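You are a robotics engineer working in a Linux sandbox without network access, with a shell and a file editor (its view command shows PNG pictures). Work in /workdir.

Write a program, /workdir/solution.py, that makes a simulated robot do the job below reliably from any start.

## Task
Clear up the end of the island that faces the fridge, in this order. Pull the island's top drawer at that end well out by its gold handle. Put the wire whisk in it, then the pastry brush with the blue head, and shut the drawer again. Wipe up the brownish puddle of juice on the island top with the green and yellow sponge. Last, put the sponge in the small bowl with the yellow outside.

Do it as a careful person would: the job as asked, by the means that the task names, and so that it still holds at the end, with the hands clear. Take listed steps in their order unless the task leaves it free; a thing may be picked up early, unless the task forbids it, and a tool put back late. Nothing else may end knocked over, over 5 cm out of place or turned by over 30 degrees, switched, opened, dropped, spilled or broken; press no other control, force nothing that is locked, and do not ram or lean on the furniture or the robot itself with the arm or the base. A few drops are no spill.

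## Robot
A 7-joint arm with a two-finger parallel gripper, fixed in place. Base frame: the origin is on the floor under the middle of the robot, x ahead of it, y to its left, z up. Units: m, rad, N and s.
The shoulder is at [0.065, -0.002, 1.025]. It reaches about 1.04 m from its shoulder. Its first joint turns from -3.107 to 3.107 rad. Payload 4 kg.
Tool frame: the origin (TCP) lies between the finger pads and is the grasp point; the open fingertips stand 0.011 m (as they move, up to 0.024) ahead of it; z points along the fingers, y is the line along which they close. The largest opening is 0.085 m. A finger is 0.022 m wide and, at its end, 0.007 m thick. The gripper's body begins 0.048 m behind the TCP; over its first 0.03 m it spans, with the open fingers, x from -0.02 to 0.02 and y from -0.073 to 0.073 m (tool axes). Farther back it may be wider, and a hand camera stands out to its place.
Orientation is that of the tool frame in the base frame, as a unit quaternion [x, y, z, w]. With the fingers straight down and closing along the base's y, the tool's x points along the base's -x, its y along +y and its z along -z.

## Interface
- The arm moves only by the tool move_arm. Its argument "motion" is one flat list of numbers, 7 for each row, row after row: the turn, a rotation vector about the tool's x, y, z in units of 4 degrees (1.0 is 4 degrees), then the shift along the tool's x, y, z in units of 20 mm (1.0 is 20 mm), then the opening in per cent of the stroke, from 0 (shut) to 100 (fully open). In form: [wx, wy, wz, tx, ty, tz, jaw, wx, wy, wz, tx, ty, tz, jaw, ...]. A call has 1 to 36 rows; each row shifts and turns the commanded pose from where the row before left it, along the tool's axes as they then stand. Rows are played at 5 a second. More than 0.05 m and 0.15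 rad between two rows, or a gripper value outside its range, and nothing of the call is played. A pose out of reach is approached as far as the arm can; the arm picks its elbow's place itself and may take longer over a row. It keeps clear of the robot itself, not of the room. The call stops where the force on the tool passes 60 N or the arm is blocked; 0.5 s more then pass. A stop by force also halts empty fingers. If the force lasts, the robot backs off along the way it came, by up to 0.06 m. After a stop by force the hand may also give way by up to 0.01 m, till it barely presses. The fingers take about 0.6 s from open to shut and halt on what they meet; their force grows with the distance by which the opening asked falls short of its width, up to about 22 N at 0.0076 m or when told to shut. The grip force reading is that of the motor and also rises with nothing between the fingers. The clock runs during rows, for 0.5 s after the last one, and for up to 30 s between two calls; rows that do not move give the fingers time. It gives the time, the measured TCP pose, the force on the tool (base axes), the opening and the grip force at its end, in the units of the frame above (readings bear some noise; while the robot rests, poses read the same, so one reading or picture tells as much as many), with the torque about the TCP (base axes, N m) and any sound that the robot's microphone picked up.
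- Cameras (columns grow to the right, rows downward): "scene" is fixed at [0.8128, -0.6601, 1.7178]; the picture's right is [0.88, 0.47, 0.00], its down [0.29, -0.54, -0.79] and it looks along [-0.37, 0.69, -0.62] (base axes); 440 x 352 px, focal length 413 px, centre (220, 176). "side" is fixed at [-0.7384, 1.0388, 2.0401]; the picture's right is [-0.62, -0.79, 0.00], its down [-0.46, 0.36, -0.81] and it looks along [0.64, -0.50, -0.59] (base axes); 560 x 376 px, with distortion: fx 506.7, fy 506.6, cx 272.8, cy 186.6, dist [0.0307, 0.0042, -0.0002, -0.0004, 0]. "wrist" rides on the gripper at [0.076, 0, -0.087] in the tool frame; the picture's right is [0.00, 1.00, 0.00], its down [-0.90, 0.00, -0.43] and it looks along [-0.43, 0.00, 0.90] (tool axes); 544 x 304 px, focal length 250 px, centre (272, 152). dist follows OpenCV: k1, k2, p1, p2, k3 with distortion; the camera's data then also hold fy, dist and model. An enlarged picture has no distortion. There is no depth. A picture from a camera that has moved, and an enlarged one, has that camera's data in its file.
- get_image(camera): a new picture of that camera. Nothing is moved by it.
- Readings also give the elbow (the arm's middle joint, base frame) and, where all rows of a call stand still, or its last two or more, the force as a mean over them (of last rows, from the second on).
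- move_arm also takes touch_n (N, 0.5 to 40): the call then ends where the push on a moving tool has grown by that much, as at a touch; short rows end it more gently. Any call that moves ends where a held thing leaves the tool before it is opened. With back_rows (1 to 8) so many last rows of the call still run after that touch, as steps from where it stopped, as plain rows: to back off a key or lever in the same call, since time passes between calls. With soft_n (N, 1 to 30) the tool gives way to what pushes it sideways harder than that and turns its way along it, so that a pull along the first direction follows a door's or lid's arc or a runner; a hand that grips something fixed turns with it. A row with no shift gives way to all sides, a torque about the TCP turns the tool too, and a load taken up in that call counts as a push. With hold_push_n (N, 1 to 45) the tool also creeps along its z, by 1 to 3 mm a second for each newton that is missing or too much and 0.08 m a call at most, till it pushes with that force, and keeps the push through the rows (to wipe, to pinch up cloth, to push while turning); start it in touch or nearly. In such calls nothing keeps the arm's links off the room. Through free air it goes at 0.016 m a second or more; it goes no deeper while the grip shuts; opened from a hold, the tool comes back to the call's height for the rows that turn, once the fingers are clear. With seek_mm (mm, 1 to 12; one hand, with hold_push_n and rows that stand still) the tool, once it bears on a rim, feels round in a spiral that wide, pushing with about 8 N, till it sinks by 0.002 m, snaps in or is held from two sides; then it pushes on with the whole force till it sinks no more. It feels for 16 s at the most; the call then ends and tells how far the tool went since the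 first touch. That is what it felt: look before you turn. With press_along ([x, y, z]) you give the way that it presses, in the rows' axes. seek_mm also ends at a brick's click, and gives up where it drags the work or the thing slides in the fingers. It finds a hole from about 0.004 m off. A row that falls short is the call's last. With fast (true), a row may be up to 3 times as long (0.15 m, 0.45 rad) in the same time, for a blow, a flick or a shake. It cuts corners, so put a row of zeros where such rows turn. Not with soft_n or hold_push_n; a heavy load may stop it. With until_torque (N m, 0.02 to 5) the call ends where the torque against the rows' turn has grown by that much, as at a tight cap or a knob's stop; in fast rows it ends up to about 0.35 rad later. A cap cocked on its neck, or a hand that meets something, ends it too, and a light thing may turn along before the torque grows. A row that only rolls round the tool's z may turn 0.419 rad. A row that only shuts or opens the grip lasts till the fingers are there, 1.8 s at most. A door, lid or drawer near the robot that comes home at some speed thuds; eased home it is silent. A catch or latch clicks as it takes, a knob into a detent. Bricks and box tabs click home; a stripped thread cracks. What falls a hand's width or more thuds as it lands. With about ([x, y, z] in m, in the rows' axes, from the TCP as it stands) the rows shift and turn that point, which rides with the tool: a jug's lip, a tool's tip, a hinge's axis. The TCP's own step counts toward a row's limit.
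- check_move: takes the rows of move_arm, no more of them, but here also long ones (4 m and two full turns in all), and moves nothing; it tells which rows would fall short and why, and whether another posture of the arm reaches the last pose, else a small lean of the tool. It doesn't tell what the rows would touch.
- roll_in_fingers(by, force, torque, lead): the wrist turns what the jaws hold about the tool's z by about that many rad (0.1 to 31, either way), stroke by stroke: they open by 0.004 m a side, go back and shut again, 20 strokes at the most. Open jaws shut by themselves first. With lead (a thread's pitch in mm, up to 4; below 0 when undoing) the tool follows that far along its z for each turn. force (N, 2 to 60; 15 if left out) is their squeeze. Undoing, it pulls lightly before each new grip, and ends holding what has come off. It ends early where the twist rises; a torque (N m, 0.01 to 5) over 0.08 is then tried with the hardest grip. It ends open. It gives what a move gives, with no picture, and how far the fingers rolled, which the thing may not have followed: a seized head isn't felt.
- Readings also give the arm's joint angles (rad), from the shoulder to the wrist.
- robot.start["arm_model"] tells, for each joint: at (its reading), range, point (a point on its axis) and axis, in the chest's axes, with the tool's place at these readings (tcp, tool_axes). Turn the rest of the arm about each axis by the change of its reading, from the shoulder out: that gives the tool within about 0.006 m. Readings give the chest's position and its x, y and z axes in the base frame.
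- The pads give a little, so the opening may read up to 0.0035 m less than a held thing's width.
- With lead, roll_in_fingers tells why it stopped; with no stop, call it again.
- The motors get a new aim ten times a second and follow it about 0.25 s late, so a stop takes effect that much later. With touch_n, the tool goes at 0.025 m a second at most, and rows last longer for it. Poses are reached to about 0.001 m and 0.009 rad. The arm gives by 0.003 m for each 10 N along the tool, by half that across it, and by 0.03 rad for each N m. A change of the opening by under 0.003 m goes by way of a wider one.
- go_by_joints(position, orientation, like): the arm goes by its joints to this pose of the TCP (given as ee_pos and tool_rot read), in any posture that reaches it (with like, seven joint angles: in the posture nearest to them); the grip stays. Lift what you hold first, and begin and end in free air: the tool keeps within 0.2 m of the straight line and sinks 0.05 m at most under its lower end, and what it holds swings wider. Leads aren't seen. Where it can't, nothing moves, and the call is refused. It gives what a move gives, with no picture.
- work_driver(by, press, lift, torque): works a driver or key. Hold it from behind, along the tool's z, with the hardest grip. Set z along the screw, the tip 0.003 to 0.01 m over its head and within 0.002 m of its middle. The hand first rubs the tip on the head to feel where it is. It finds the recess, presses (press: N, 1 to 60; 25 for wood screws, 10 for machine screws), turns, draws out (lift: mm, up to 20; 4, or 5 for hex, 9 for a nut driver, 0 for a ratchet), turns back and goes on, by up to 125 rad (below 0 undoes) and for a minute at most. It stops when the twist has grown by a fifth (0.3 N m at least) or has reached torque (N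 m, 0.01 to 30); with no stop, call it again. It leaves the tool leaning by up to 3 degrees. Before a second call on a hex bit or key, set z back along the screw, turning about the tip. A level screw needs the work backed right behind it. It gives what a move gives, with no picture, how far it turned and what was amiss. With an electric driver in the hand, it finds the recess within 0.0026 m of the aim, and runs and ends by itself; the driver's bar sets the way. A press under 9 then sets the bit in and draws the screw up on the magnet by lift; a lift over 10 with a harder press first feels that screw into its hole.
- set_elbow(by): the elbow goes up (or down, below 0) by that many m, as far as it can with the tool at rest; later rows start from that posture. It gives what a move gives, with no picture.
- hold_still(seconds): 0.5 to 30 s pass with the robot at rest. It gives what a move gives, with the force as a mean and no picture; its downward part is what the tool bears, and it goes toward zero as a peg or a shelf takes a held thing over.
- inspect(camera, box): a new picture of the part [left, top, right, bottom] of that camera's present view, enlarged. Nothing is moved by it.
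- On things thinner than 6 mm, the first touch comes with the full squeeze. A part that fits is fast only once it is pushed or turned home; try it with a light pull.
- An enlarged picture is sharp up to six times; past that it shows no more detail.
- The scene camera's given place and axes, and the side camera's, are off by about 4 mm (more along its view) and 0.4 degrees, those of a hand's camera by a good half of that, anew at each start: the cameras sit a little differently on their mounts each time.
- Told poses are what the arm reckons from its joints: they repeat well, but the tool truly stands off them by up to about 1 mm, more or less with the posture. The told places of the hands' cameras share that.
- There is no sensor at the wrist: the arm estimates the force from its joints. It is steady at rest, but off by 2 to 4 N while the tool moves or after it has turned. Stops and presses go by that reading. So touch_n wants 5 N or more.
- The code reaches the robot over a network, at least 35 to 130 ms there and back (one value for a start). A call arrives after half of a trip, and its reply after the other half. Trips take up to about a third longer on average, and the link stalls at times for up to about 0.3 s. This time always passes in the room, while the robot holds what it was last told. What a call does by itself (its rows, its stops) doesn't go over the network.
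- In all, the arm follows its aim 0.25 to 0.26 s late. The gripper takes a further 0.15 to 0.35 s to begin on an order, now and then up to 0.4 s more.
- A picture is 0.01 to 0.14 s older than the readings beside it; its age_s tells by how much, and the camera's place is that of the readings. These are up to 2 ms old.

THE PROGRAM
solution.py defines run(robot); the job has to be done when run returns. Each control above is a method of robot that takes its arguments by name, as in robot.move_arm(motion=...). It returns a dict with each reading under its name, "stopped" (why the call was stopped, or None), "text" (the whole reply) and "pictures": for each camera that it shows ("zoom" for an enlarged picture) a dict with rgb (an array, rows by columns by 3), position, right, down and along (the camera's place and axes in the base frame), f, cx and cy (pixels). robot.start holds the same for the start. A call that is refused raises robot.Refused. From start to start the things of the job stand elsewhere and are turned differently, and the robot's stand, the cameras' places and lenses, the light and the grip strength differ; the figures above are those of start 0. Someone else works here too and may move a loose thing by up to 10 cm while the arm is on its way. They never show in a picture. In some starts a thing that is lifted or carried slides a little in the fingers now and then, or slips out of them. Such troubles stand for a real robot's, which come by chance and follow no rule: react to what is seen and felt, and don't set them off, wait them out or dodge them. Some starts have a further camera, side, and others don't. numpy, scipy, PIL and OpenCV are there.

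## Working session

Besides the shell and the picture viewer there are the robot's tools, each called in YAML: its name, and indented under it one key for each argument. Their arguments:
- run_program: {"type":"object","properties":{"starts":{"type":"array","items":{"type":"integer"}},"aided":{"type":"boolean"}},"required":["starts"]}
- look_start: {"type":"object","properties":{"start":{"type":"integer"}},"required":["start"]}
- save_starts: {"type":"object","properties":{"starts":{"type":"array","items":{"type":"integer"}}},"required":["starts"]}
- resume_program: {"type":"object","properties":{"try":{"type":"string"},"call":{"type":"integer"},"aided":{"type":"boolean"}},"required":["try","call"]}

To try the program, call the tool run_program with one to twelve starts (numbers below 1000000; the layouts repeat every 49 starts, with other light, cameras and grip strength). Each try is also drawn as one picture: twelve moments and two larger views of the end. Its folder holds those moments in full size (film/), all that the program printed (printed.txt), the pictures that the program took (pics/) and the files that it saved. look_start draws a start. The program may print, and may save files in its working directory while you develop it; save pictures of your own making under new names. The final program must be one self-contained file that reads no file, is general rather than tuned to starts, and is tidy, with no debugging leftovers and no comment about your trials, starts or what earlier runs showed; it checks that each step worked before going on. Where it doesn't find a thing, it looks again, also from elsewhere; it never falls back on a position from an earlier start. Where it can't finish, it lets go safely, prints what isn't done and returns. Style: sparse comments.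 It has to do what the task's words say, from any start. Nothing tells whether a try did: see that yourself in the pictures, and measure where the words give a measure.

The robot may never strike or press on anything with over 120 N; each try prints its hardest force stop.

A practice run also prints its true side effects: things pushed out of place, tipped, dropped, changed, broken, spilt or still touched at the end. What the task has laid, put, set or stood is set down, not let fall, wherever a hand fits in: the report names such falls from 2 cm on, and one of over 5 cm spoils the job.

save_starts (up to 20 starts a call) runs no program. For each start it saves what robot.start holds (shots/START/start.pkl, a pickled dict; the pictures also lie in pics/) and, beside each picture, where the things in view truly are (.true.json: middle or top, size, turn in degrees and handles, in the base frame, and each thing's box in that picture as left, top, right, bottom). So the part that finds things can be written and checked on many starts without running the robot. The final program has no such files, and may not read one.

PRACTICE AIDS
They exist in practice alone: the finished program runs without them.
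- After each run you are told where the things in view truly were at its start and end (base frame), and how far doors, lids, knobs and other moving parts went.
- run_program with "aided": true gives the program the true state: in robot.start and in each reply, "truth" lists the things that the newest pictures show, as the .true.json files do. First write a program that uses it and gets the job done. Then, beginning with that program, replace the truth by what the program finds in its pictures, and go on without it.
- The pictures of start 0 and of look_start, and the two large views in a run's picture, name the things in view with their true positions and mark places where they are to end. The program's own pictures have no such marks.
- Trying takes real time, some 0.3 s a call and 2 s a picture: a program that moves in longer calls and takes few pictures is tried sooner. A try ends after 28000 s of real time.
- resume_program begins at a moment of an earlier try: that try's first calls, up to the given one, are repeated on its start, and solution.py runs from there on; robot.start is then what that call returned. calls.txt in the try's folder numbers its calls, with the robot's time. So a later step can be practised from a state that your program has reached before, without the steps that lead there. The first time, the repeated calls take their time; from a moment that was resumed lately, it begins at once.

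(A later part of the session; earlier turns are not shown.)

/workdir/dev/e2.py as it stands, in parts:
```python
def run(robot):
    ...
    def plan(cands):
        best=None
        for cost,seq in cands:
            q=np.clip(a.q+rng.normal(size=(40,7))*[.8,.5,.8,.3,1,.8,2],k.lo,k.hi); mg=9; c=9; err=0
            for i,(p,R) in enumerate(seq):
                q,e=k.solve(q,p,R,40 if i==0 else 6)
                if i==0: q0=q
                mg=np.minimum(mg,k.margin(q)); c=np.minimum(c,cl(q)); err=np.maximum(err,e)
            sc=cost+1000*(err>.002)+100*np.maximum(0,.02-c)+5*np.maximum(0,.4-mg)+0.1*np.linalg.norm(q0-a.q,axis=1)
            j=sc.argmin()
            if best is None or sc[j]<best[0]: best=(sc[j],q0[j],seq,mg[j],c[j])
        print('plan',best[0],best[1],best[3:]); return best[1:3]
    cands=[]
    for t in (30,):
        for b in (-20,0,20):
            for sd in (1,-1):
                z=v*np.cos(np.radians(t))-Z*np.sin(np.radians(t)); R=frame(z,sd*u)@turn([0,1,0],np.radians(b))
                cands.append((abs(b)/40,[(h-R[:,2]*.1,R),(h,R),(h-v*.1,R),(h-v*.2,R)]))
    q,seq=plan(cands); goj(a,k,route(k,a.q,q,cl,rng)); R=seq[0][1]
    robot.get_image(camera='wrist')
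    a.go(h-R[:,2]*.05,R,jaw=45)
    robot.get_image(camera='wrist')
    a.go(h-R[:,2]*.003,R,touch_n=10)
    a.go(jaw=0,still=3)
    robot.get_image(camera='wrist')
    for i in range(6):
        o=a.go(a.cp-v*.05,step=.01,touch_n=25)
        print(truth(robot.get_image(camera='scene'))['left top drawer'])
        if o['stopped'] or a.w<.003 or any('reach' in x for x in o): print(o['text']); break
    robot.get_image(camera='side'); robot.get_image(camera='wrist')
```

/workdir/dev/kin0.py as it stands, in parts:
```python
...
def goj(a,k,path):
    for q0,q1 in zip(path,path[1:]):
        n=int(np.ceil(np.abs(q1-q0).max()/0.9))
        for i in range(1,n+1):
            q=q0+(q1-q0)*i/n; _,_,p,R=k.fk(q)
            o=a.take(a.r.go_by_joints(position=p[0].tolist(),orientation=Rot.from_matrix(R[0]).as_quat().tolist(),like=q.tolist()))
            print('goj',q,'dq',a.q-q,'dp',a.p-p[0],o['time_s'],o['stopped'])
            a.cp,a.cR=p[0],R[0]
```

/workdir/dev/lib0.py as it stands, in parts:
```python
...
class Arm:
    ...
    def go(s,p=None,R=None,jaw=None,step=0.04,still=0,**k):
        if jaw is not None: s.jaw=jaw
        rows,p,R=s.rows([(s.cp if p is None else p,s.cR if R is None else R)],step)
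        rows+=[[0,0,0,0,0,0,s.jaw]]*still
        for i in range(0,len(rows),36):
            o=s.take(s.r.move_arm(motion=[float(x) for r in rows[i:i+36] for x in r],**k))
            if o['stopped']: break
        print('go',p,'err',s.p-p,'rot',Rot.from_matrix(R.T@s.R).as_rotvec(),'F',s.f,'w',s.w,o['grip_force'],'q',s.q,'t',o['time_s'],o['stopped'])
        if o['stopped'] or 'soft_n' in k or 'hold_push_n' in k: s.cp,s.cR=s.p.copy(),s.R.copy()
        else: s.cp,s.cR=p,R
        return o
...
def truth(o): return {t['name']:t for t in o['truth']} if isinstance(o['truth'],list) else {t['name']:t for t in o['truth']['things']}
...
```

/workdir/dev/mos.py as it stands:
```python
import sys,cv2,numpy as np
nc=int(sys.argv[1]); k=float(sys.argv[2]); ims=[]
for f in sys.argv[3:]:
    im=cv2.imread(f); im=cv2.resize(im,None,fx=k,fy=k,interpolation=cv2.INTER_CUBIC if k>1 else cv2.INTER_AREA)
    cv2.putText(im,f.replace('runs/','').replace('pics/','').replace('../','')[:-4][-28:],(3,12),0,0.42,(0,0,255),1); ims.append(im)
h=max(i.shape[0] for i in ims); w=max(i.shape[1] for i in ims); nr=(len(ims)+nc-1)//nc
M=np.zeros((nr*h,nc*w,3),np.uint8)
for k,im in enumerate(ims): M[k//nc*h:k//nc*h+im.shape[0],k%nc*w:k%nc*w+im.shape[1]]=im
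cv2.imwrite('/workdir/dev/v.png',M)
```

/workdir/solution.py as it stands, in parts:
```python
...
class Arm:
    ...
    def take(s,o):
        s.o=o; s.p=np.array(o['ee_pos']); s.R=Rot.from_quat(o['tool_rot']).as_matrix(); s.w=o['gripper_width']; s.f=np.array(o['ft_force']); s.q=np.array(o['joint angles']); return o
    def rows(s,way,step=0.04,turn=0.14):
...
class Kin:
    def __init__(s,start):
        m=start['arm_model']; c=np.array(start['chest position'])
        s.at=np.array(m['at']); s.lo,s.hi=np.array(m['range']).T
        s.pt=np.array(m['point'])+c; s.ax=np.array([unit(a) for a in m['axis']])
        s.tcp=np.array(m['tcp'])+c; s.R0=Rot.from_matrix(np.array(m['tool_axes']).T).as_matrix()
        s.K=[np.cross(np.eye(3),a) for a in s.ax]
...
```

View /workdir/dev/v.png

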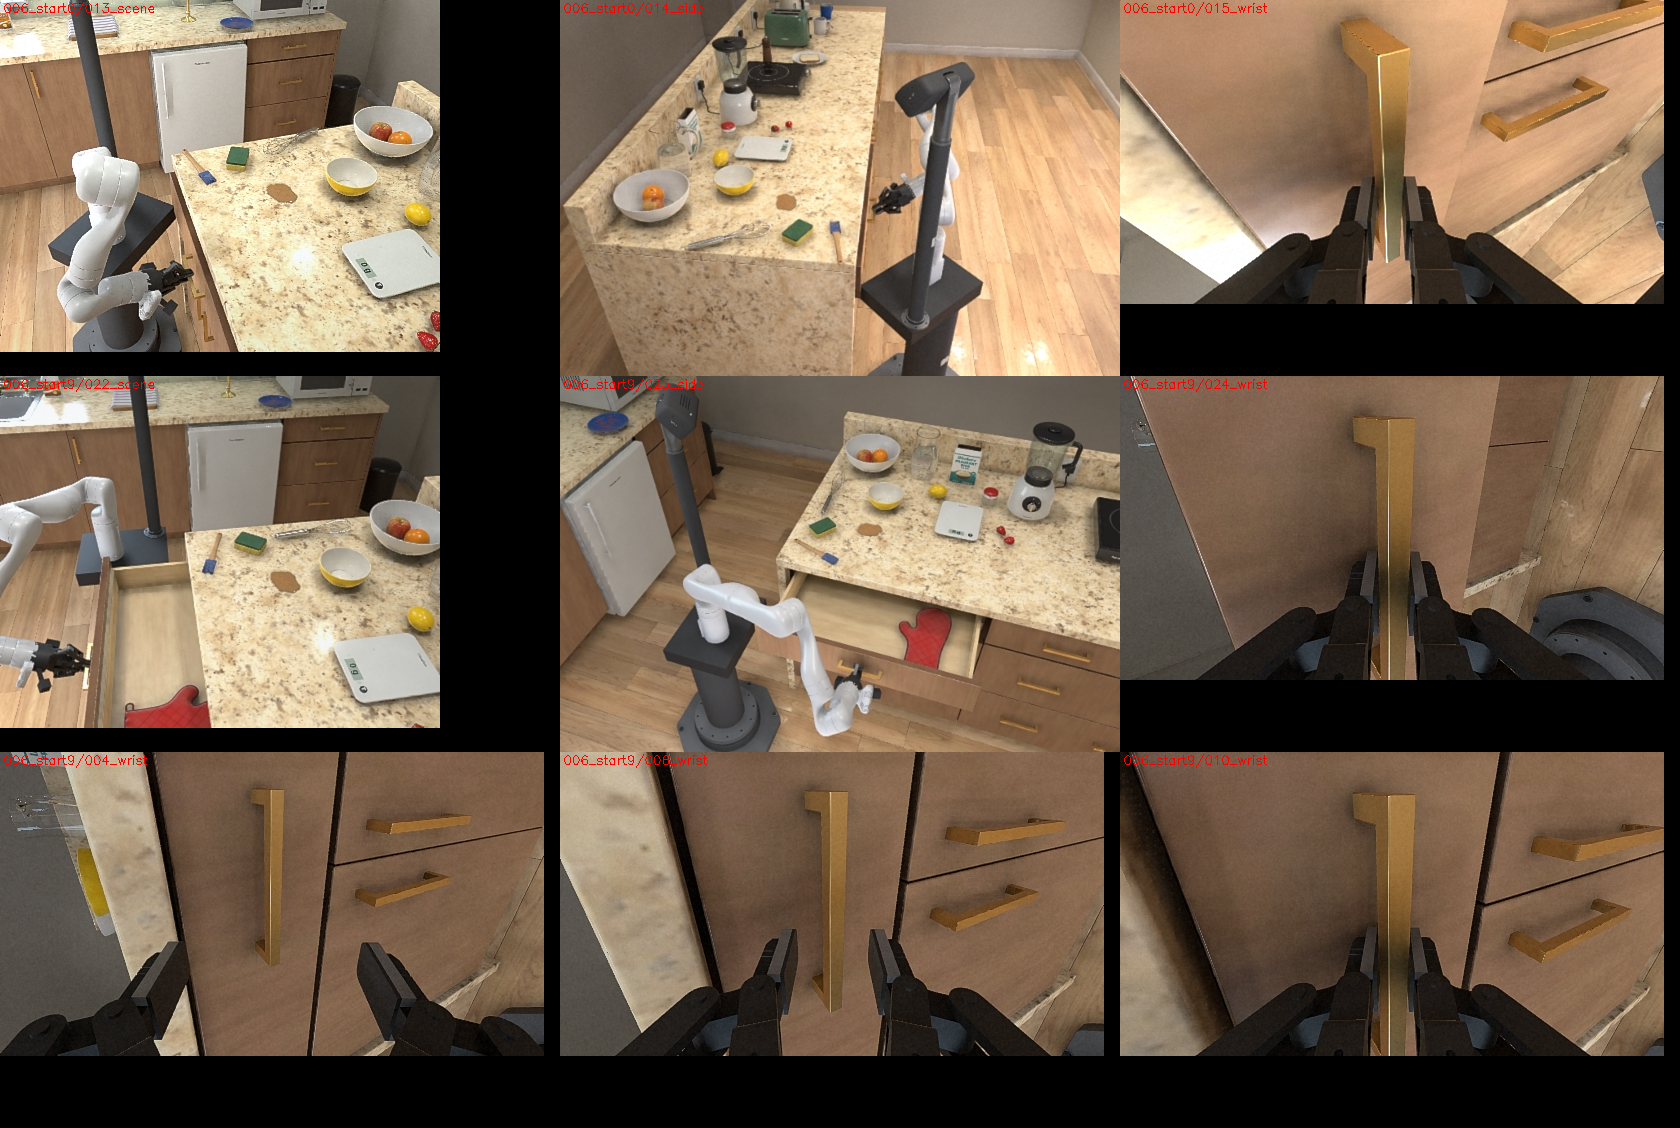

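```bash
cd /workdir/dev; sed -i "s/            print('goj'/            log('goj'/" kin0.py; sed -i "s/        print('go',/        log('go',/" lib0.py; cat >> lib0.py <<'E'
def log(*a):
    with open('log.txt','a') as f: print(*a,file=f)
E
python3 - <<'E'
s=open('e2.py').read()
s=s.replace("print('plan'","log('plan'").replace("        print(truth(robot.get_image(camera='scene'))['left top drawer'])\n","").replace("print(o['text']); break","print(o['stopped']); break")
s=s.replace("    robot.get_image(camera='wrist')\n","").replace("robot.get_image(camera='side'); robot.get_image(camera='wrist')","""for c in ('side','scene'):
        p=robot.start['pictures'][c]; X=np.array([.16,.21,.74])-p['position']; x=X@p['right']/(X@p['along'])*p['f']+p['cx']; y=X@p['down']/(X@p['along'])*p['f']+p['cy']
        H,Wd=p['rgb'].shape[:2]; x=int(np.clip(x,60,Wd-60)); y=int(np.clip(y,45,H-45))
        robot.inspect(camera=c,box=[x-60,y-45,x+60,y+45])""")
open('e2.py','w').write(s)
E
cat lib0.py kin0.py e2.py > ../solution.py
```

```text
(no output)
```

run_program:
  starts: [1,2,4]
  aided: true

```text
start 1: the program ran to its end; ended at 14 s after 9 calls; force stops 3, the hardest at 65 N; side effects: sponge was laid on the spill, not wiped over it; picture: runs/007_start1/film.png
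truly, at the start (base frame, m): left top drawer middle [0.418, 0.504, 0.766], slid to 0.0 (shut 0.0, open 0.46); whisk middle [0.082, 0.695, 0.937], turned -55.0 degrees; pastry brush middle [0.257, 0.393, 0.916], turned 114.0 degrees; sponge middle [0.057, 0.497, 0.926]; cereal bowl middle [0.304, 0.761, 0.944], turned -31.0 degrees
truly, at the end (base frame, m): left top drawer middle [0.418, 0.504, 0.766], slid to 0.0 (shut 0.0, open 0.46); whisk middle [0.082, 0.695, 0.937], turned -55.0 degrees; pastry brush middle [0.31, 0.375, 0.916], turned 93.0 degrees; sponge middle [0.057, 0.497, 0.926]; cereal bowl middle [0.304, 0.761, 0.944], turned -31.0 degrees
truly, parts that move: left top drawer slides from 0 (shut) to 460 (open) mm: 0 at the start, 0 to 0 on the way, 0 at the end
None

start 2: the program ran to its end; ended at 21 s after 10 calls; force stops 0; side effects: pastry brush on the floor; linen drawer is still touched; pastry brush was dropped, not set down; sponge was laid on the spill, not wiped over it; picture: runs/007_start2/film.png
truly, at the start (base frame, m): left top drawer middle [0.468, 0.554, 0.766], slid to 0.0 (shut 0.0, open 0.46); whisk middle [0.136, 0.741, 0.937], turned 71.0 degrees; pastry brush middle [0.291, 0.414, 0.916], turned 92.0 degrees; sponge middle [0.154, 0.508, 0.926]; cereal bowl middle [0.392, 0.76, 0.944], turned -173.0 degrees
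truly, at the end (base frame, m): left top drawer middle [0.468, 0.422, 0.766], slid to 0.1323 (shut 0.0, open 0.46); whisk middle [0.136, 0.741, 0.937], turned 71.0 degrees; pastry brush middle [0.465, 0.169, 0.005], turned 69.0 degrees; sponge middle [0.154, 0.508, 0.926]; cereal bowl middle [0.392, 0.76, 0.944], turned -173.0 degrees; oven glove middle [0.638, 0.437, 0.756], turned 90.0 degrees
truly, parts that move: left top drawer slides from 0 (shut) to 460 (open) mm: 0 at the start, 0 to 132.3 on the way, 132.3 at the end; right pantry door turns from 0 (shut) to 105 (open) degrees: 0 at the start, 0 to 0 on the way, 0 at the end; left pantry door turns from 0 (shut) to 95 (open) degrees: 0 at the start, 0 to 0 on the way, 0 at the end
stopped in row 5: the force on the tool changed by as much as was asked; the commanded pose now lies on the row's line, as far along as the tool got

start 4: the program ran to its end; ended at 23 s after 12 calls; force stops 0; side effects: linen drawer is still touched; sponge was laid on the spill, not wiped over it; picture: runs/007_start4/film.png
truly, at the start (base frame, m): left top drawer middle [0.722, 0.061, 0.766], slid to 0.0 (shut 0.0, open 0.46); whisk middle [0.629, 0.46, 0.937], turned 45.0 degrees; pastry brush middle [0.498, 0.089, 0.916], turned 109.0 degrees; sponge middle [0.409, 0.246, 0.926]; cereal bowl middle [0.842, 0.284, 0.944], turned -121.0 degrees
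truly, at the end (base frame, m): left top drawer middle [0.583, -0.077, 0.766], slid to 0.1964 (shut 0.0, open 0.46); whisk middle [0.629, 0.46, 0.937], turned 45.0 degrees; pastry brush middle [0.498, 0.089, 0.916], turned 109.0 degrees; sponge middle [0.409, 0.246, 0.926]; cereal bowl middle [0.842, 0.284, 0.944], turned -121.0 degrees; oven glove middle [0.715, -0.188, 0.756], turned 45.0 degrees
truly, parts that move: left top drawer slides from 0 (shut) to 460 (open) mm: 0 at the start, 0 to 197.1 on the way, 196.4 at the end; right pantry door turns from 0 (shut) to 105 (open) degrees: 0 at the start, 0 to 0 on the way, 0 at the end; left pantry door turns from 0 (shut) to 95 (open) degrees: 0 at the start, 0 to 0 on the way, 0 at the end
stopped in row 3: the force on the tool changed by as much as was asked; the commanded pose now lies on the row's line, as far along as the tool got
```

```bash
cd /workdir; cut -c1-260 $(find runs/007_start1 -name log.txt) | head -5; cut -c1-260 $(find runs/007_start2 -name log.txt) | head -6; ls runs/007_start2; python3 dev/mos.py 3 1 runs/007_start2/pics/*zoom.png runs/007_start4/pics/*zoom.png  runs/007_start2/film/03*.png runs/007_start1/film/05*.png
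```

```text
plan 1.1626667914992628 [-0.375   0.8463 -0.1936  2.1244 -1.1746  0.9667  1.3148] (np.float64(0.4001816598716905), np.float64(0.010951830200945565))
goj [ 0.9503  0.3801 -0.0805  1.6841 -0.3895  1.3429  1.4436] dq [-0.0273 -0.0001 -0.0385 -0.0001  0.0125 -0.0059 -0.0126] dp [-0.0003 -0.0006 -0.0002] 2.9 None
goj [ 0.2877  0.6132 -0.1371  1.9042 -0.7821  1.1548  1.3792] dq [ 0.0263 -0.0952 -0.0689 -0.0052  0.0371 -0.0168 -0.0252] dp [-0.0171  0.0174  0.0315] 5.4 the force on the tool passed its limit at 65 N (the readings are from after the stop); the commanded pos
goj [-0.375   0.8463 -0.1936  2.1244 -1.1746  0.9667  1.3148] dq [ 0.569  -0.3153 -0.0404 -0.1784  0.3316  0.1403  0.0362] dp [-0.1216  0.1518  0.1035] 6.8 the force on the tool passed its limit at 65 N (the readings are from after the stop); the commanded pos
go [0.418  0.2267 0.82  ] err [-0.1308  0.1289  0.1176] rot [-0.0512 -0.5215 -0.9242] F [-2.1 -4.1  7.4] w 0.0399 0.0 q [ 0.239  0.515 -0.258  1.997 -0.901  0.986  1.356] t 8.0 stopped in row 2: the force on the tool passed its limit at 63 N (the readings are 
plan 1.124915019422511 [ 0.1714  0.8824  0.3717  2.0011 -1.4397  1.3596  1.2921] (np.float64(0.5296144224851425), np.float64(0.010951829702572292))
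goj [ 0.8032  0.5007  0.1834  1.7491 -0.7199  1.4433  1.4971] dq [ 0.0028  0.0023  0.0106  0.0019 -0.0061  0.0037  0.0069] dp [ 0.0007 -0.0001 -0.0003] 3.2 None
goj [ 0.1714  0.8824  0.3717  2.0011 -1.4397  1.3596  1.2921] dq [-0.0124 -0.0014 -0.0177 -0.0031  0.0087 -0.0126 -0.0071] dp [ 0.0001 -0.0003 -0.0004] 6.2 None
go [0.468  0.2767 0.82  ] err [-0.0001  0.0002 -0.0004] rot [ 0.0045 -0.0003 -0.0045] F [ 2.6 -1.3  1.1] w 0.0384 0.0 q [ 0.239  0.941  0.316  1.995 -1.55   1.302  1.323] t 7.7 None
go [0.468  0.3174 0.7965] err [ 0.0002 -0.0038  0.0009] rot [ 0.0072 -0.0003 -0.0045] F [-0.6 -7.   3.2] w 0.0389 0.9 q [ 0.295  0.995  0.267  1.976 -1.646  1.253  1.344] t 10.2 None
go [0.468  0.3174 0.7965] err [-0.0005 -0.0002 -0.0003] rot [ 0.     -0.0017  0.001 ] F [-0.8 -1.1  0.7] w 0.0139 44.8 q [ 0.304  0.993  0.265  1.972 -1.648  1.246  1.333] t 12.3 None
calls.txt
film
film.png
log.txt
pics
printed.txt
solution.py
```

View /workdir/dev/v.png

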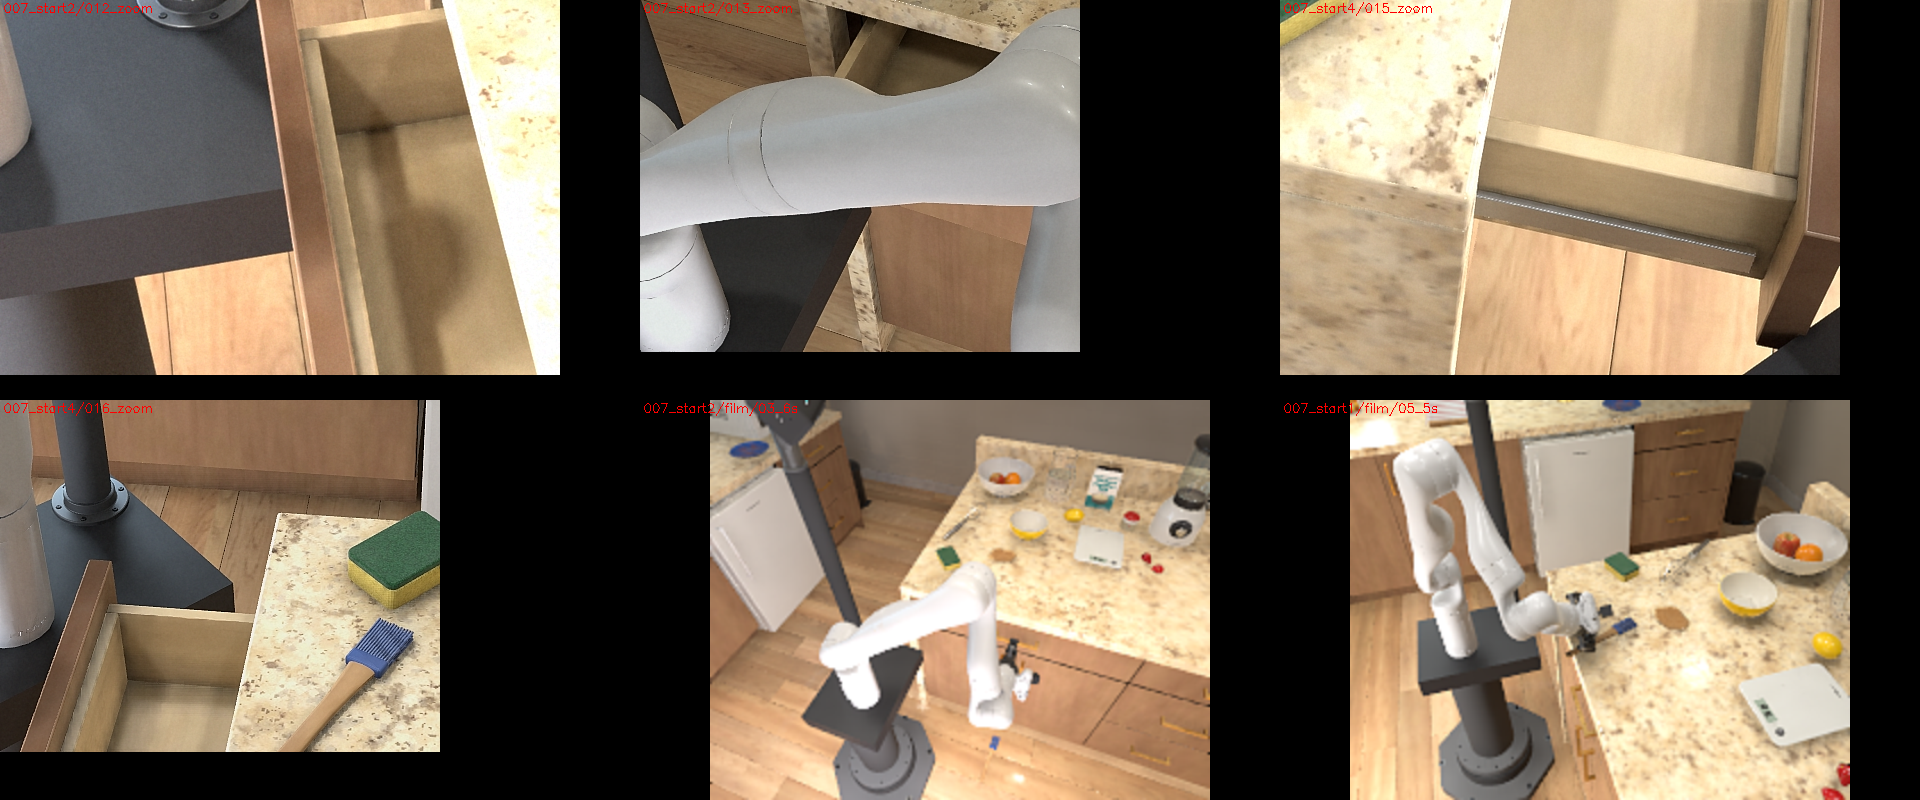

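```bash
cd /workdir/dev; mkdir -p src; cat > src/a_motion.py <<'E'
"""Clear up the island's end: whisk and brush into the drawer, wipe the juice, sponge into the bowl."""
import itertools
from dataclasses import dataclass

import cv2
import numpy as np
from scipy import ndimage, optimize
from scipy.spatial.transform import Rotation

UP = np.array([0.0, 0.0, 1.0])
STROKE = 0.085
CAMERA_AT = np.array([0.076, 0.0, -0.087])
CAMERA_TILT = 25.4


class Trouble(Exception):
    """A step did not work."""


# ---------------------------------------------------------------- geometry

def unit(v):
    v = np.asarray(v, float)
    return v / np.linalg.norm(v)


def level(v):
    return np.array([v[0], v[1], 0.0])


def at_height(p, z):
    return np.array([p[0], p[1], z])


def turn(axis, degrees):
    return Rotation.from_rotvec(unit(axis) * np.radians(degrees)).as_matrix()


def frame(z, x):
    z = unit(z)
    x = unit(x - z * (x @ z))
    return np.c_[x, np.cross(z, x), z]


def between(a, b, n):
    """n poses in even steps after pose a, up to pose b."""
    w = Rotation.from_matrix(a[1].T @ b[1]).as_rotvec()
    parts = np.arange(1, n + 1) / n
    turns = Rotation.from_rotvec(parts[:, None] * w).as_matrix()
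    return [(a[0] + (b[0] - a[0]) * k, a[1] @ t) for k, t in zip(parts, turns)]


class Box:
    """A box with rounded edges, which also serves as a rod or a ball."""

    def __init__(self, low, high, origin=np.zeros(3), axes=np.eye(3), radius=0.0):
        self.low, self.high = np.array(low, float), np.array(high, float)
        self.origin, self.axes, self.radius = origin, axes, radius

    def distance(self, points):
        local = (points - self.origin) @ self.axes
        x, y, z = np.moveaxis(np.maximum(self.low - local, local - self.high), -1, 0)
        outside = np.sqrt(np.maximum(x, 0) ** 2 + np.maximum(y, 0) ** 2 + np.maximum(z, 0) ** 2)
        return outside + np.minimum(np.maximum(np.maximum(x, y), z), 0) - self.radius


def clearance(centres, radii, boxes):
    least = np.full(centres.shape[:-1], 1.0)
    for box in boxes:
        least = np.minimum(least, box.distance(centres))
    return (least - radii).min(-1)


# ---------------------------------------------------------------- the robot's own shape

PLATE = Box([-0.095, -0.135, 0.0], [0.162, 0.214, 0.74])
MAST = Box([-0.06, 0.167, 0.0], [-0.06, 0.167, 1.5], radius=0.035)
HEAD = Box([-0.04, 0.19, 1.54], [-0.04, 0.19, 1.54], radius=0.13)
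FOOT = Box([0.06, 0.0, 0.0], [0.06, 0.0, 1.025], radius=0.07)


def tip_reach(width):
    """How far the fingertips stand ahead of the TCP at this opening."""
    return np.sqrt(0.0575 ** 2 - (width / 2 - 0.0055) ** 2) - 0.0331


def hand_balls(width):
    """The hand as balls (x, y, z, radius) in the tool frame."""
    tip, half, swing = tip_reach(width), width / 2, 0.8 * (1 - width / STROKE)
    joint = np.array([half + 0.0257, tip - 0.0575, 0.006])
    knuckle = np.array([0.0306 + 0.0317 * np.cos(swing - 0.12), 0.0317 * np.sin(swing - 0.12) - 0.09, 0.0065])
    finger = [(half + 0.004, tip - 0.004, 0.004), (half + 0.005, tip - 0.018, 0.005),
              (half + 0.009, tip - 0.036, 0.008), joint, (joint + knuckle) / 2, knuckle]
    balls = [(x, side * y, z, r) for y, z, r in finger for side in (1, -1) for x in (0.007, -0.007)]
    balls += [(0, 0, -0.07, 0.022), (0, 0, -0.105, 0.039), (0, 0, -0.14, 0.042), (0, 0, -0.18, 0.046),
              (0, 0, -0.22, 0.046), (0, 0, -0.26, 0.048), (0.082, 0, -0.1, 0.022), (-0.04, 0, -0.125, 0.022),
              (0.055, 0.025, -0.17, 0.025), (0.055, -0.025, -0.17, 0.025)]
    return np.array(balls)


class Chain:
    """Kinematics of the arm, for many postures at once."""

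    ARM_RADII = np.array([0.055, 0.055, 0.055, 0.075, 0.055, 0.05, 0.05, 0.065])

    def __init__(self, start):
        model, chest = start["arm_model"], np.array(start["chest position"])
        self.rest = np.array(model["at"])
        self.low, self.high = np.array(model["range"]).T
        self.points = np.array(model["point"]) + chest
        self.axes = np.array([unit(a) for a in model["axis"]])
        self.tcp = np.array(model["tcp"]) + chest
        self.tool = Rotation.from_quat(start["tool_rot"]).as_matrix()
        self.shoulder = at_height(self.points[0], self.points[1][2])

    def forward(self, q):
        change = (np.atleast_2d(q) - self.rest)[:, :, None, None]
        rot, shift = np.tile(np.eye(3), (len(change), 1, 1)), np.zeros((len(change), 3))
        points, axes = [], []
        for k, (point, axis) in enumerate(zip(self.points, self.axes)):
            points.append(rot @ point + shift)
            axes.append(rot @ axis)
            cross = np.cross(np.eye(3), axis)
            rot = rot @ (np.eye(3) + np.sin(change[:, k]) * cross + (1 - np.cos(change[:, k])) * (cross @ cross))
            shift = points[-1] - rot @ point
        return np.stack(points, 1), np.stack(axes, 1), rot @ self.tcp + shift, rot @ self.tool

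    def solve(self, q, position, rot, rounds):
        for left in range(rounds, -1, -1):
            points, axes, p, r = self.forward(q)
            miss = np.c_[position - p, 0.3 * Rotation.from_matrix(rot @ r.transpose(0, 2, 1)).as_rotvec()]
            if not left:
                return q, np.linalg.norm(miss, axis=1)
            jac = np.concatenate([np.cross(axes, p[:, None] - points), 0.3 * axes], 2)
            step = (jac @ np.linalg.solve(jac.transpose(0, 2, 1) @ jac + 2e-4 * np.eye(6), miss[:, :, None]))[:, :, 0]
            q = np.clip(q + step / np.maximum(1, 2 * np.abs(step).max(1, keepdims=True)), self.low, self.high)

    def margin(self, q):
        return np.minimum(q - self.low, self.high - q).min(-1)

    def room(self, q, boxes, hand=None):
        """Least distance of the arm to the boxes and to the robot; the hand's too if its balls are given."""
        points, _, p, r = self.forward(q)
        shoulder, elbow, wrist = points[:, 1], points[:, 3], points[:, 5]
        arm = np.stack([shoulder + (elbow - shoulder) * k for k in (0.35, 0.55, 0.75, 1)]
                       + [elbow + (wrist - elbow) * k for k in (0.25, 0.5, 0.75, 1)], 1)
        least = clearance(arm, self.ARM_RADII, [PLATE, MAST, HEAD, *boxes])
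        bulk = p[:, None] + np.array([[0, 0, -0.03], [0.03, 0, -0.1], [0.02, 0, -0.19]]) @ r.transpose(0, 2, 1)
        least = np.minimum(least, clearance(bulk, 0.07, [PLATE, MAST, HEAD, FOOT]))
        least = np.minimum(least, np.linalg.norm(bulk[:, :, None] - arm[:, None, :3], axis=-1).min((1, 2)) - 0.125)
        if hand is not None:
            least = np.minimum(least, clearance(p[:, None] + hand[:, :3] @ r.transpose(0, 2, 1), hand[:, 3], boxes))
        return least


# ---------------------------------------------------------------- motion

class Arm:
    def __init__(self, robot):
        self.robot = robot
        self.chain = Chain(robot.start)
        self.random = np.random.default_rng(0)
        self.note(robot.start)
        self.opening = min(self.width, STROKE)

    def note(self, reply):
        self.p = np.array(reply["ee_pos"])
        self.rot = Rotation.from_quat(reply["tool_rot"]).as_matrix()
        self.q = np.array(reply["joint angles"])
        self.force = np.array(reply["ft_force"])
        self.width = reply["gripper_width"]
        self.short = "out of reach" in reply["text"]
        self.stopped = reply["stopped"]
        return not (self.short or self.stopped)

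    def rows(self, way, step, swing):
        rows, last = [], (self.p, self.rot)
        for goal in way:
            angle = Rotation.from_matrix(last[1].T @ goal[1]).magnitude()
            count = int(max(np.linalg.norm(goal[0] - last[0]) / step, angle / swing)) + 1
            for pose in between(last, goal, count):
                spin = Rotation.from_matrix(last[1].T @ pose[1]).as_rotvec(degrees=True) / 4
                rows.append([*spin, *(last[1].T @ (pose[0] - last[0]) / 0.02), 100 * (self.opening / STROKE)])
                last = pose
        return np.array(rows)

    def follow(self, way, step=0.035, swing=0.13, **options):
        """Go through the poses; tells whether the last one was reached."""
        rows = self.rows(way, step, swing)
        return all(self.note(self.robot.move_arm(motion=rows[k:k + 36].ravel().tolist(), **options))
                   for k in range(0, len(rows), 36))

    def move(self, p, rot=None, **options):
        return self.follow([(p, self.rot if rot is None else rot)], **options)

    def can_follow(self, way):
        rows = self.rows(way, 0.12, 0.45)[:36]
        return "fall short" not in self.robot.check_move(motion=rows.ravel().tolist())["text"]

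    def grip(self, opening):
        self.opening = float(np.clip(opening, 0, STROKE))
        self.note(self.robot.move_arm(motion=[0, 0, 0, 0, 0, 0, 100 * (self.opening / STROKE)] * 2))

    def rank(self, ways, costs, boxes, seeds=10, stay=False):
        """Rate equally long ways of poses; gives (cost, index, first posture) of those that can be gone, best first."""
        chain = self.chain
        if not ways:
            return []
        seeds = 1 if stay else seeds
        index = np.repeat(np.arange(len(ways)), seeds)
        places = np.array([[pose[0] for pose in way] for way in ways])
        turns = np.array([[pose[1] for pose in way] for way in ways])
        q = self.random.normal([0, 0.6, 0, 1.3, 0, 1.0, 0], [0.4, 0.3, 0.6, 0.3, 0.9, 0.4, 1.7], (len(index), 7))
        toward = places[index, 0] - chain.shoulder
        q[:, 0] += np.arctan2(toward[:, 1], toward[:, 0])
        q[::seeds] = self.q
        q = np.clip(q, chain.low, chain.high)
        first, margin, room = None, np.full(len(q), 1.0), np.full(len(q), 1.0)
        for k in range(places.shape[1]):
            q, miss = chain.solve(q, places[index, k], turns[index, k], 5 if k else 25)
            first = q if first is None else first
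            margin, room = np.minimum(margin, chain.margin(q)), np.minimum(room, chain.room(q, boxes))
            keep = (miss < 0.002) & (margin > 0.03) & (room > 0)
            q, first, index, margin, room = q[keep], first[keep], index[keep], margin[keep], room[keep]
            if not len(q):
                return []
        total = (np.array(costs)[index] + 12 * np.maximum(0, 0.5 - margin) ** 2 + 40 * np.maximum(0, 0.05 - room)
                 + 0.1 * np.linalg.norm(first - self.q, axis=1) + 0.2 * np.abs(first[:, 2]) + 0.5 * (first[:, 5] < 0))
        best = {}
        for k in np.argsort(total):
            best.setdefault(index[k], (total[k], index[k], first[k]))
        return list(best.values())

    def route(self, goal, boxes):
        chain, start, hand = self.chain, self.q, hand_balls(self.width)
        parts = np.linspace(0, 1, 21)[:, None]
        ends = np.minimum(chain.room(np.array([start, goal]), boxes, hand), 0.05) - 0.004

        def free(a, b):
            q = a + (b - a) * parts
            need = np.minimum(ends[0] + 0.05 * np.abs(q - start).max(1), ends[1] + 0.05 * np.abs(q - goal).max(1))
            return (chain.room(q, boxes, hand) > np.minimum(need, 0.035)).all()

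        if free(start, goal):
            return [start, goal]
        spread = self.random.normal(size=(300, 7)) * self.random.uniform(0.05, 0.8, (300, 1))
        vias = np.clip(start + (goal - start) * self.random.uniform(0.1, 0.9, (300, 1)) + spread,
                       chain.low + 0.15, chain.high - 0.15)
        vias = vias[chain.room(vias, boxes, hand) > 0.05]
        for via in sorted(vias, key=lambda q: np.linalg.norm(q - start) + np.linalg.norm(q - goal)):
            if free(start, via) and free(via, goal):
                return [start, via, goal]
        return None

    def travel(self, goal, boxes):
        """Take the empty hand through free air to a posture."""
        corners = self.route(goal, boxes)
        if corners is None:
            return False
        for a, b in zip(corners, corners[1:]):
            stages = np.linspace(a, b, int(np.abs((b - a) * [1, 1, 1, 1, 0.8, 0.8, 0.4]).max() / 0.8) + 2)
            for before, q in zip(stages, stages[1:]):
                _, _, p, rot = self.chain.forward(np.linspace(before, q, 6)[1:])
                try:
                    arrived = self.note(self.robot.go_by_joints(
                        position=p[-1].tolist(), orientation=Rotation.from_matrix(rot[-1]).as_quat().tolist(),
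                        like=q.tolist()))
                except self.robot.Refused:
                    arrived = self.follow(list(zip(p, rot)))
                if not arrived:
                    return False
        return True

    def begin(self, ways, costs, boxes, seeds=10):
        """Go to the first pose of the best way; gives its index."""
        for _, index, q in self.rank(ways, costs, boxes, seeds)[:5]:
            if self.travel(q, boxes):
                return index
        raise Trouble("the arm finds no way there")


def camera_pose(target, along, distance, picture_up):
    """Tool pose that shows the target a little above the middle of the hand camera's picture."""
    rot = frame(along, picture_up) @ turn([0, 1, 0], CAMERA_TILT - 6)
    return target - unit(along) * distance - rot @ CAMERA_AT, rot
E
cat > src/z_devlog.py <<'E'


np.set_printoptions(precision=4, suppress=True, linewidth=220)
def log(*a):
    with open('log.txt', 'a') as f: print(*a, file=f)
class Spy:
    def __init__(s, r):
        s.r = r; s.start = r.start; s.Refused = r.Refused; s.n = 0; s.truth = {}; s.tag = ''; s.pics = []; s.up(r.start)
    def up(s, o):
        for t in o.get('truth', []): s.truth[t['name']] = t
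    def save(s):
        import pickle
        pickle.dump(dict(pics=s.pics, truth=s.truth), open('meta.pkl', 'wb'))
    def __getattr__(s, name):
        def f(**k):
            opts = {a: b for a, b in k.items() if a not in ('motion', 'position', 'orientation', 'like')}
            try: o = getattr(s.r, name)(**k)
            except s.Refused as e:
                log('REFUSED', name, opts, e); raise
            s.n += 1; s.up(o)
            if 'ee_pos' in o:
                extra = [l for l in o['text'].split('\n') if l.split(':')[0] not in ('time_s','ee_pos','tool_rot','ft_force','moment','gripper_width','grip_force','joint angles','elbow','chest position','chest axes',"joints allow a turn about the tool's z of")]
                log(f"#{s.n} {o['time_s']} {name[:4]}", len(k.get('motion', [])) // 7, opts or '', o['ee_pos'], 'F', o['ft_force'], 'w', o['gripper_width'], o['grip_force'], 'q', np.round(o['joint angles'], 2),
                    ('dq %.2f' % np.abs(np.array(k['like']) - o['joint angles']).max()) if 'like' in k else '', ' | '.join(extra)[:170])
            elif name == 'check_move': log(f'#{s.n}', name, o['text'][:170])
            else:
                log(f'#{s.n}', name, opts)
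                for c, p in o['pictures'].items(): s.pics.append((s.tag, s.n, c, [float(x) for x in p['position']], o.get('truth')))
            return o
        return f
E
cat > e3.py <<'E'
def run(robot):
    robot=Spy(robot); a=Arm(robot); T=robot.truth; d=T['left top drawer']
    h=np.array(d['handles'][0]); v=-unit(d['axis']); u=np.cross(v,UP); B=np.c_[u,v,UP]; O=level(h)
    W=lambda x,y,z: O+u*x+v*y+UP*z
    rough=[Box([-2,-2,0],[2,2,0.99])]
    boxes=[Box([-.43,.005,0],[3,.9,.99],O,B),Box([-.43,.62,0],[3,.9,1.15],O,B)]
    def look(tag,target,dist,boxes):
        ways,costs=[],[]; out=unit(level(target-a.chain.shoulder))
        for tilt,az in [(0,0),(12,0),(24,0),(36,0),(12,90),(12,-90),(12,180),(24,180),(24,90)]:
            al=turn(UP,az)@out*np.sin(np.radians(tilt))-UP*np.cos(np.radians(tilt))
            for yaw in range(-120,121,30):
                ways.append([camera_pose(target,al,dist,turn(UP,yaw)@out)]); costs.append(tilt/30+abs(yaw)/200)
        i=a.begin(ways,costs,boxes,4); robot.tag=tag; log(tag,i//9,i%9,a.p-ways[i][0][0])
        return robot.get_image(camera='wrist')
    c=at_height((np.array(T['sponge']['centre'])+T['pastry brush']['centre'])/2,.91); out=unit(level(c-a.chain.shoulder)); left=np.cross(UP,out)
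    look('s1',c+out*.2,.42,rough); look('s2',c,.42,rough); look('s3',c-out*.08-left*.15,.42,rough)
    for n in ('whisk','pastry brush','sponge','cereal bowl'): look(n,at_height(T[n]['centre'],.92),.28,boxes)
    for k,(uu,tilt) in enumerate([(0,50),(0,25)]):
        al=v*np.cos(np.radians(tilt))-UP*np.sin(np.radians(tilt))
        ways=[[camera_pose(W(uu,0,.8),al,.3,turn(al,r)@UP)] for r in range(-90,91,30)]
        i=a.begin(ways,[0]*len(ways),boxes); robot.tag='h%d'%k; log(robot.tag,i); robot.get_image(camera='wrist')
    p=a.p+[0.03,-0.05,.15]; R=turn([1,1,1],30)@a.rot; print(robot.check_move(motion=[0,0,0,0,0,-1,100])['text']); a.move(p,R); print(a.p-p)
    robot.save()
E
cat src/a_motion.py src/z_devlog.py e3.py > ../solution.py
```

```text
(no output)
```

run_program:
  starts: [5,34,42]
  aided: true

```text
start 5: the program ran to its end; ended at 40 s after 25 calls; force stops 0; side effects: sponge was laid on the spill, not wiped over it; picture: runs/008_start5/film.png
truly, at the start (base frame, m): left top drawer middle [0.518, 0.604, 0.766], slid to 0.0 (shut 0.0, open 0.46); whisk middle [0.17, 0.82, 0.937], turned 90.0 degrees; pastry brush middle [0.319, 0.469, 0.916], turned 13.0 degrees; sponge middle [0.236, 0.576, 0.926]; cereal bowl middle [0.318, 0.855, 0.944], turned 117.0 degrees
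truly, at the end (base frame, m): left top drawer middle [0.518, 0.604, 0.766], slid to 0.0 (shut 0.0, open 0.46); whisk middle [0.17, 0.82, 0.937], turned 90.0 degrees; pastry brush middle [0.319, 0.469, 0.916], turned 13.0 degrees; sponge middle [0.236, 0.576, 0.926]; cereal bowl middle [0.318, 0.855, 0.944], turned 117.0 degrees
truly, parts that move: left top drawer slides from 0 (shut) to 460 (open) mm: 0 at the start, 0 to 0 on the way, 0 at the end
every row is in reach
[0.0003 0.     0.0001]

start 34: the program ran to its end; ended at 43 s after 26 calls; force stops 0; side effects: sponge was laid on the spill, not wiped over it; picture: runs/008_start34/film.png
truly, at the start (base frame, m): left top drawer middle [0.318, 0.604, 0.766], slid to 0.0 (shut 0.0, open 0.46); whisk middle [0.029, 0.831, 0.937], turned 0.0 degrees; pastry brush middle [0.044, 0.432, 0.916], turned 170.0 degrees; sponge middle [0.065, 0.563, 0.926]; cereal bowl middle [0.277, 0.83, 0.944], turned 166.0 degrees
truly, at the end (base frame, m): left top drawer middle [0.318, 0.604, 0.766], slid to 0.0 (shut 0.0, open 0.46); whisk middle [0.029, 0.831, 0.937], turned 0.0 degrees; pastry brush middle [0.044, 0.432, 0.916], turned 170.0 degrees; sponge middle [0.065, 0.563, 0.926]; cereal bowl middle [0.277, 0.83, 0.944], turned 166.0 degrees
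truly, parts that move: left top drawer slides from 0 (shut) to 460 (open) mm: 0 at the start, 0 to 0 on the way, 0 at the end; kitchen scale tare button slides from 0 (shut) to 2 (open) mm: -0 at the start, -0 to -0 on the way, -0 at the end
every row is in reach
[-0.0009  0.0003 -0.0004]

start 42: the program ran to its end; ended at 36 s after 22 calls; force stops 0; side effects: sponge was laid on the spill, not wiped over it; picture: runs/008_start42/film.png
truly, at the start (base frame, m): left top drawer middle [0.718, 0.554, 0.766], slid to 0.0 (shut 0.0, open 0.46); whisk middle [0.37, 0.77, 0.937], turned 90.0 degrees; pastry brush middle [0.66, 0.436, 0.916], turned 31.0 degrees; sponge middle [0.376, 0.551, 0.926]; cereal bowl middle [0.623, 0.793, 0.944], turned 81.0 degrees
truly, at the end (base frame, m): left top drawer middle [0.718, 0.554, 0.766], slid to 0.0 (shut 0.0, open 0.46); whisk middle [0.37, 0.77, 0.937], turned 90.0 degrees; pastry brush middle [0.66, 0.436, 0.916], turned 31.0 degrees; sponge middle [0.376, 0.551, 0.926]; cereal bowl middle [0.623, 0.793, 0.944], turned 81.0 degrees
truly, parts that move: left top drawer slides from 0 (shut) to 460 (open) mm: 0 at the start, 0 to 0 on the way, 0 at the end; kitchen scale tare button slides from 0 (shut) to 2 (open) mm: -0 at the start, -0 to -0 on the way, -0 at the end
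every row is in reach
[ 0.0002  0.0001 -0.0003]
```

```bash
cd /workdir; cut -c1-200 runs/008_start34/log.txt | grep -v get_im | cut -c1-16,60-220; ls runs/008_start34; python3 dev/mos.py 3 1 $(ls runs/008_start34/pics/*wrist.png | tail -9)
```

```text
#1 2.5 go_b 0  [ w 0.0853 0.0 q [ 0.91  0.47 -0.24  1.16  0.44  1.34  1.29] dq 0.00 
#2 4.7 go_b 0  [ w 0.0853 0.1 q [ 1.17  0.59 -0.48  0.66 -0.05  1.58  1.13] dq 0.03 
s1 1 6 [-0.0009 
#4 8.1 go_b 0  [w 0.0853 0.1 q [ 0.56  0.34 -0.63  1.17 -0.31  1.54  0.34] dq 0.00 
s2 8 4 [-0.0005 
#6 10.6 go_b 0  ] w 0.0853 0.0 q [ 0.21  0.19 -0.6   1.26 -0.35  1.6   0.88] dq 0.02 
s3 4 5 [ 0.0004 
#8 13.2 go_b 0  ] w 0.0853 0.1 q [ 0.82  0.48 -0.56  1.04  0.05  1.34  0.34] dq 0.01 
#9 15.6 go_b 0  ] w 0.0853 0.0 q [ 1.42  0.77 -0.5   0.82  0.45  1.07 -0.2 ] dq 0.01 
whisk 1 4 [-0.00
#11 18.6 go_b 0 6] w 0.0853 0.0 q [ 1.    0.52 -0.71  1.19  0.17  1.18  0.52] dq 0.00 
#12 21.4 go_b 0 7] w 0.0853 0.0 q [ 0.56  0.29 -0.94  1.55 -0.09  1.29  1.21] dq 0.03 
pastry brush 0 6
#14 25.0 go_b 0 8] w 0.0853 0.0 q [ 0.76  0.51 -1.07  1.36  0.34  1.21  0.32] dq 0.01 
sponge 0 5 [-0.0
#16 27.2 go_b 0 .2] w 0.0853 0.0 q [ 1.02  0.67 -0.59  1.    0.22  1.17  0.15] dq 0.01 
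#17 29.1 go_b 0 .6] w 0.0853 0.1 q [ 1.27  0.82 -0.14  0.65  0.13  1.12 -0.04] dq 0.00 
cereal bowl 1 4 
#19 35.1 go_b 0  w 0.0853 0.0 q [ 0.79  0.43  0.46  1.35 -0.28  1.4  -1.79] dq 0.02 
#20 37.9 go_b 0 ] w 0.0853 0.0 q [ 0.56  0.52  0.59  1.93 -0.93  1.41 -2.52] dq 0.01 
h0 0
#22 39.9 go_b 0 ] w 0.0853 0.1 q [ 0.15  0.76  0.29  1.96 -0.96  1.4  -2.42] dq 0.00 
#23 41.6 go_b 0 ] w 0.0853 0.2 q [-0.24  1.    0.02  2.   -0.99  1.41 -2.31] dq 0.01 
h1 1
#25 check_move e
#26 43.4 move 5 w 0.0853 0.1 q [-0.3   1.04 -0.13  1.6  -0.82  2.01 -2.78]  
calls.txt
film
film.png
log.txt
meta.pkl
pics
printed.txt
solution.py
```

View /workdir/dev/v.png

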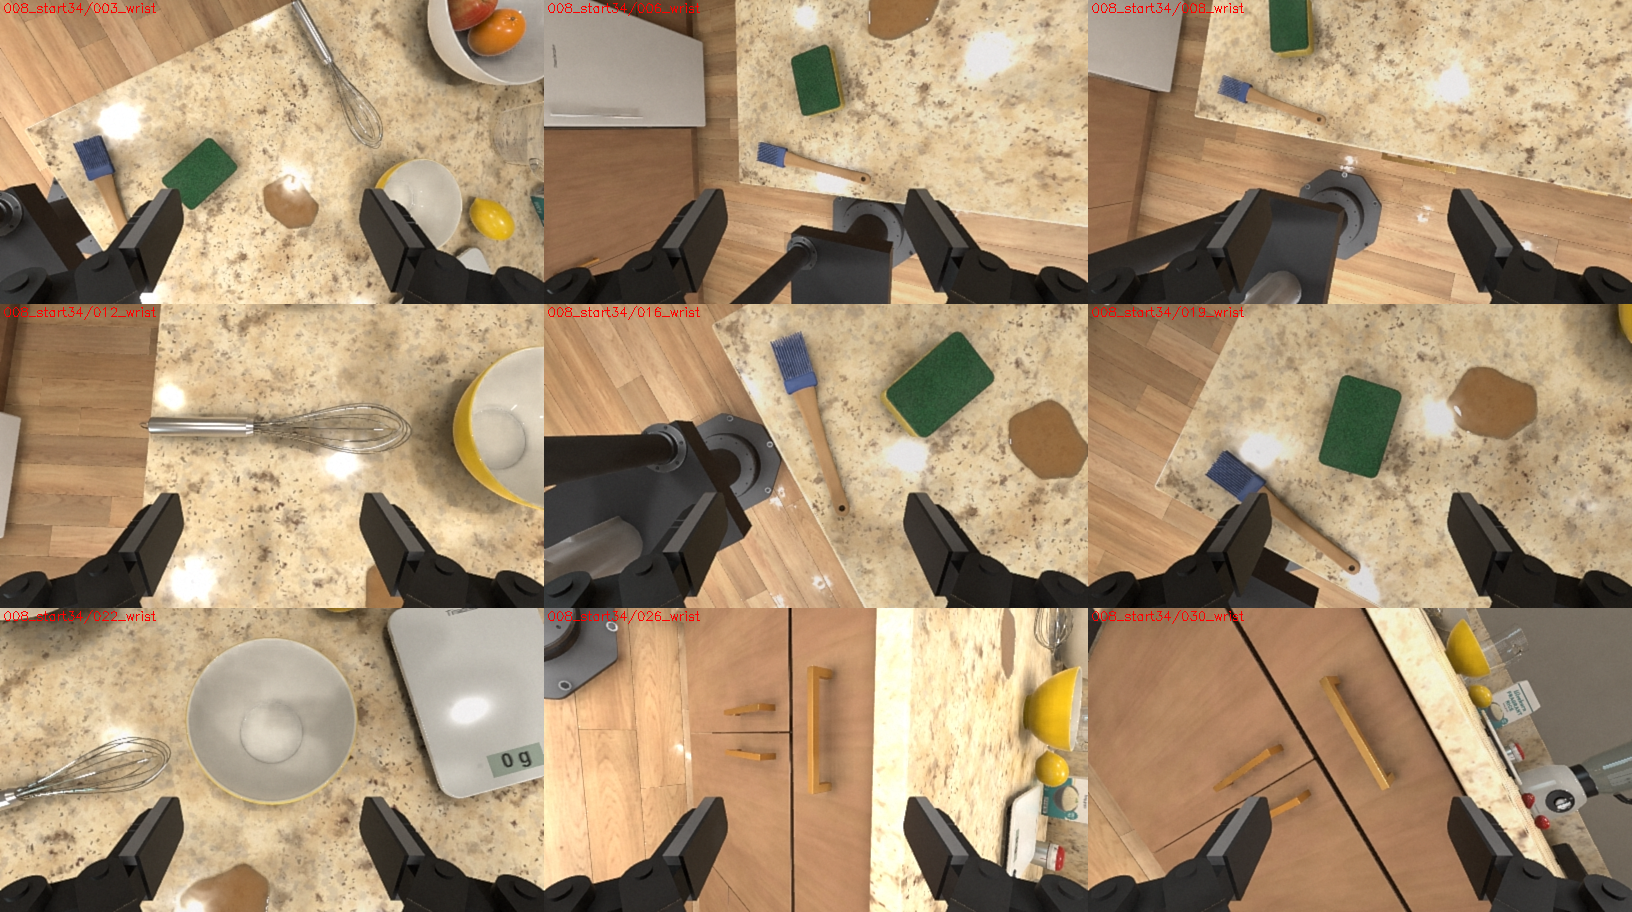

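```bash
cd /workdir/dev; sed -i '/p=a.p+\[0.03/d' e3.py; cat src/a_motion.py src/z_devlog.py e3.py > ../solution.py
```

```text
(no output)
```

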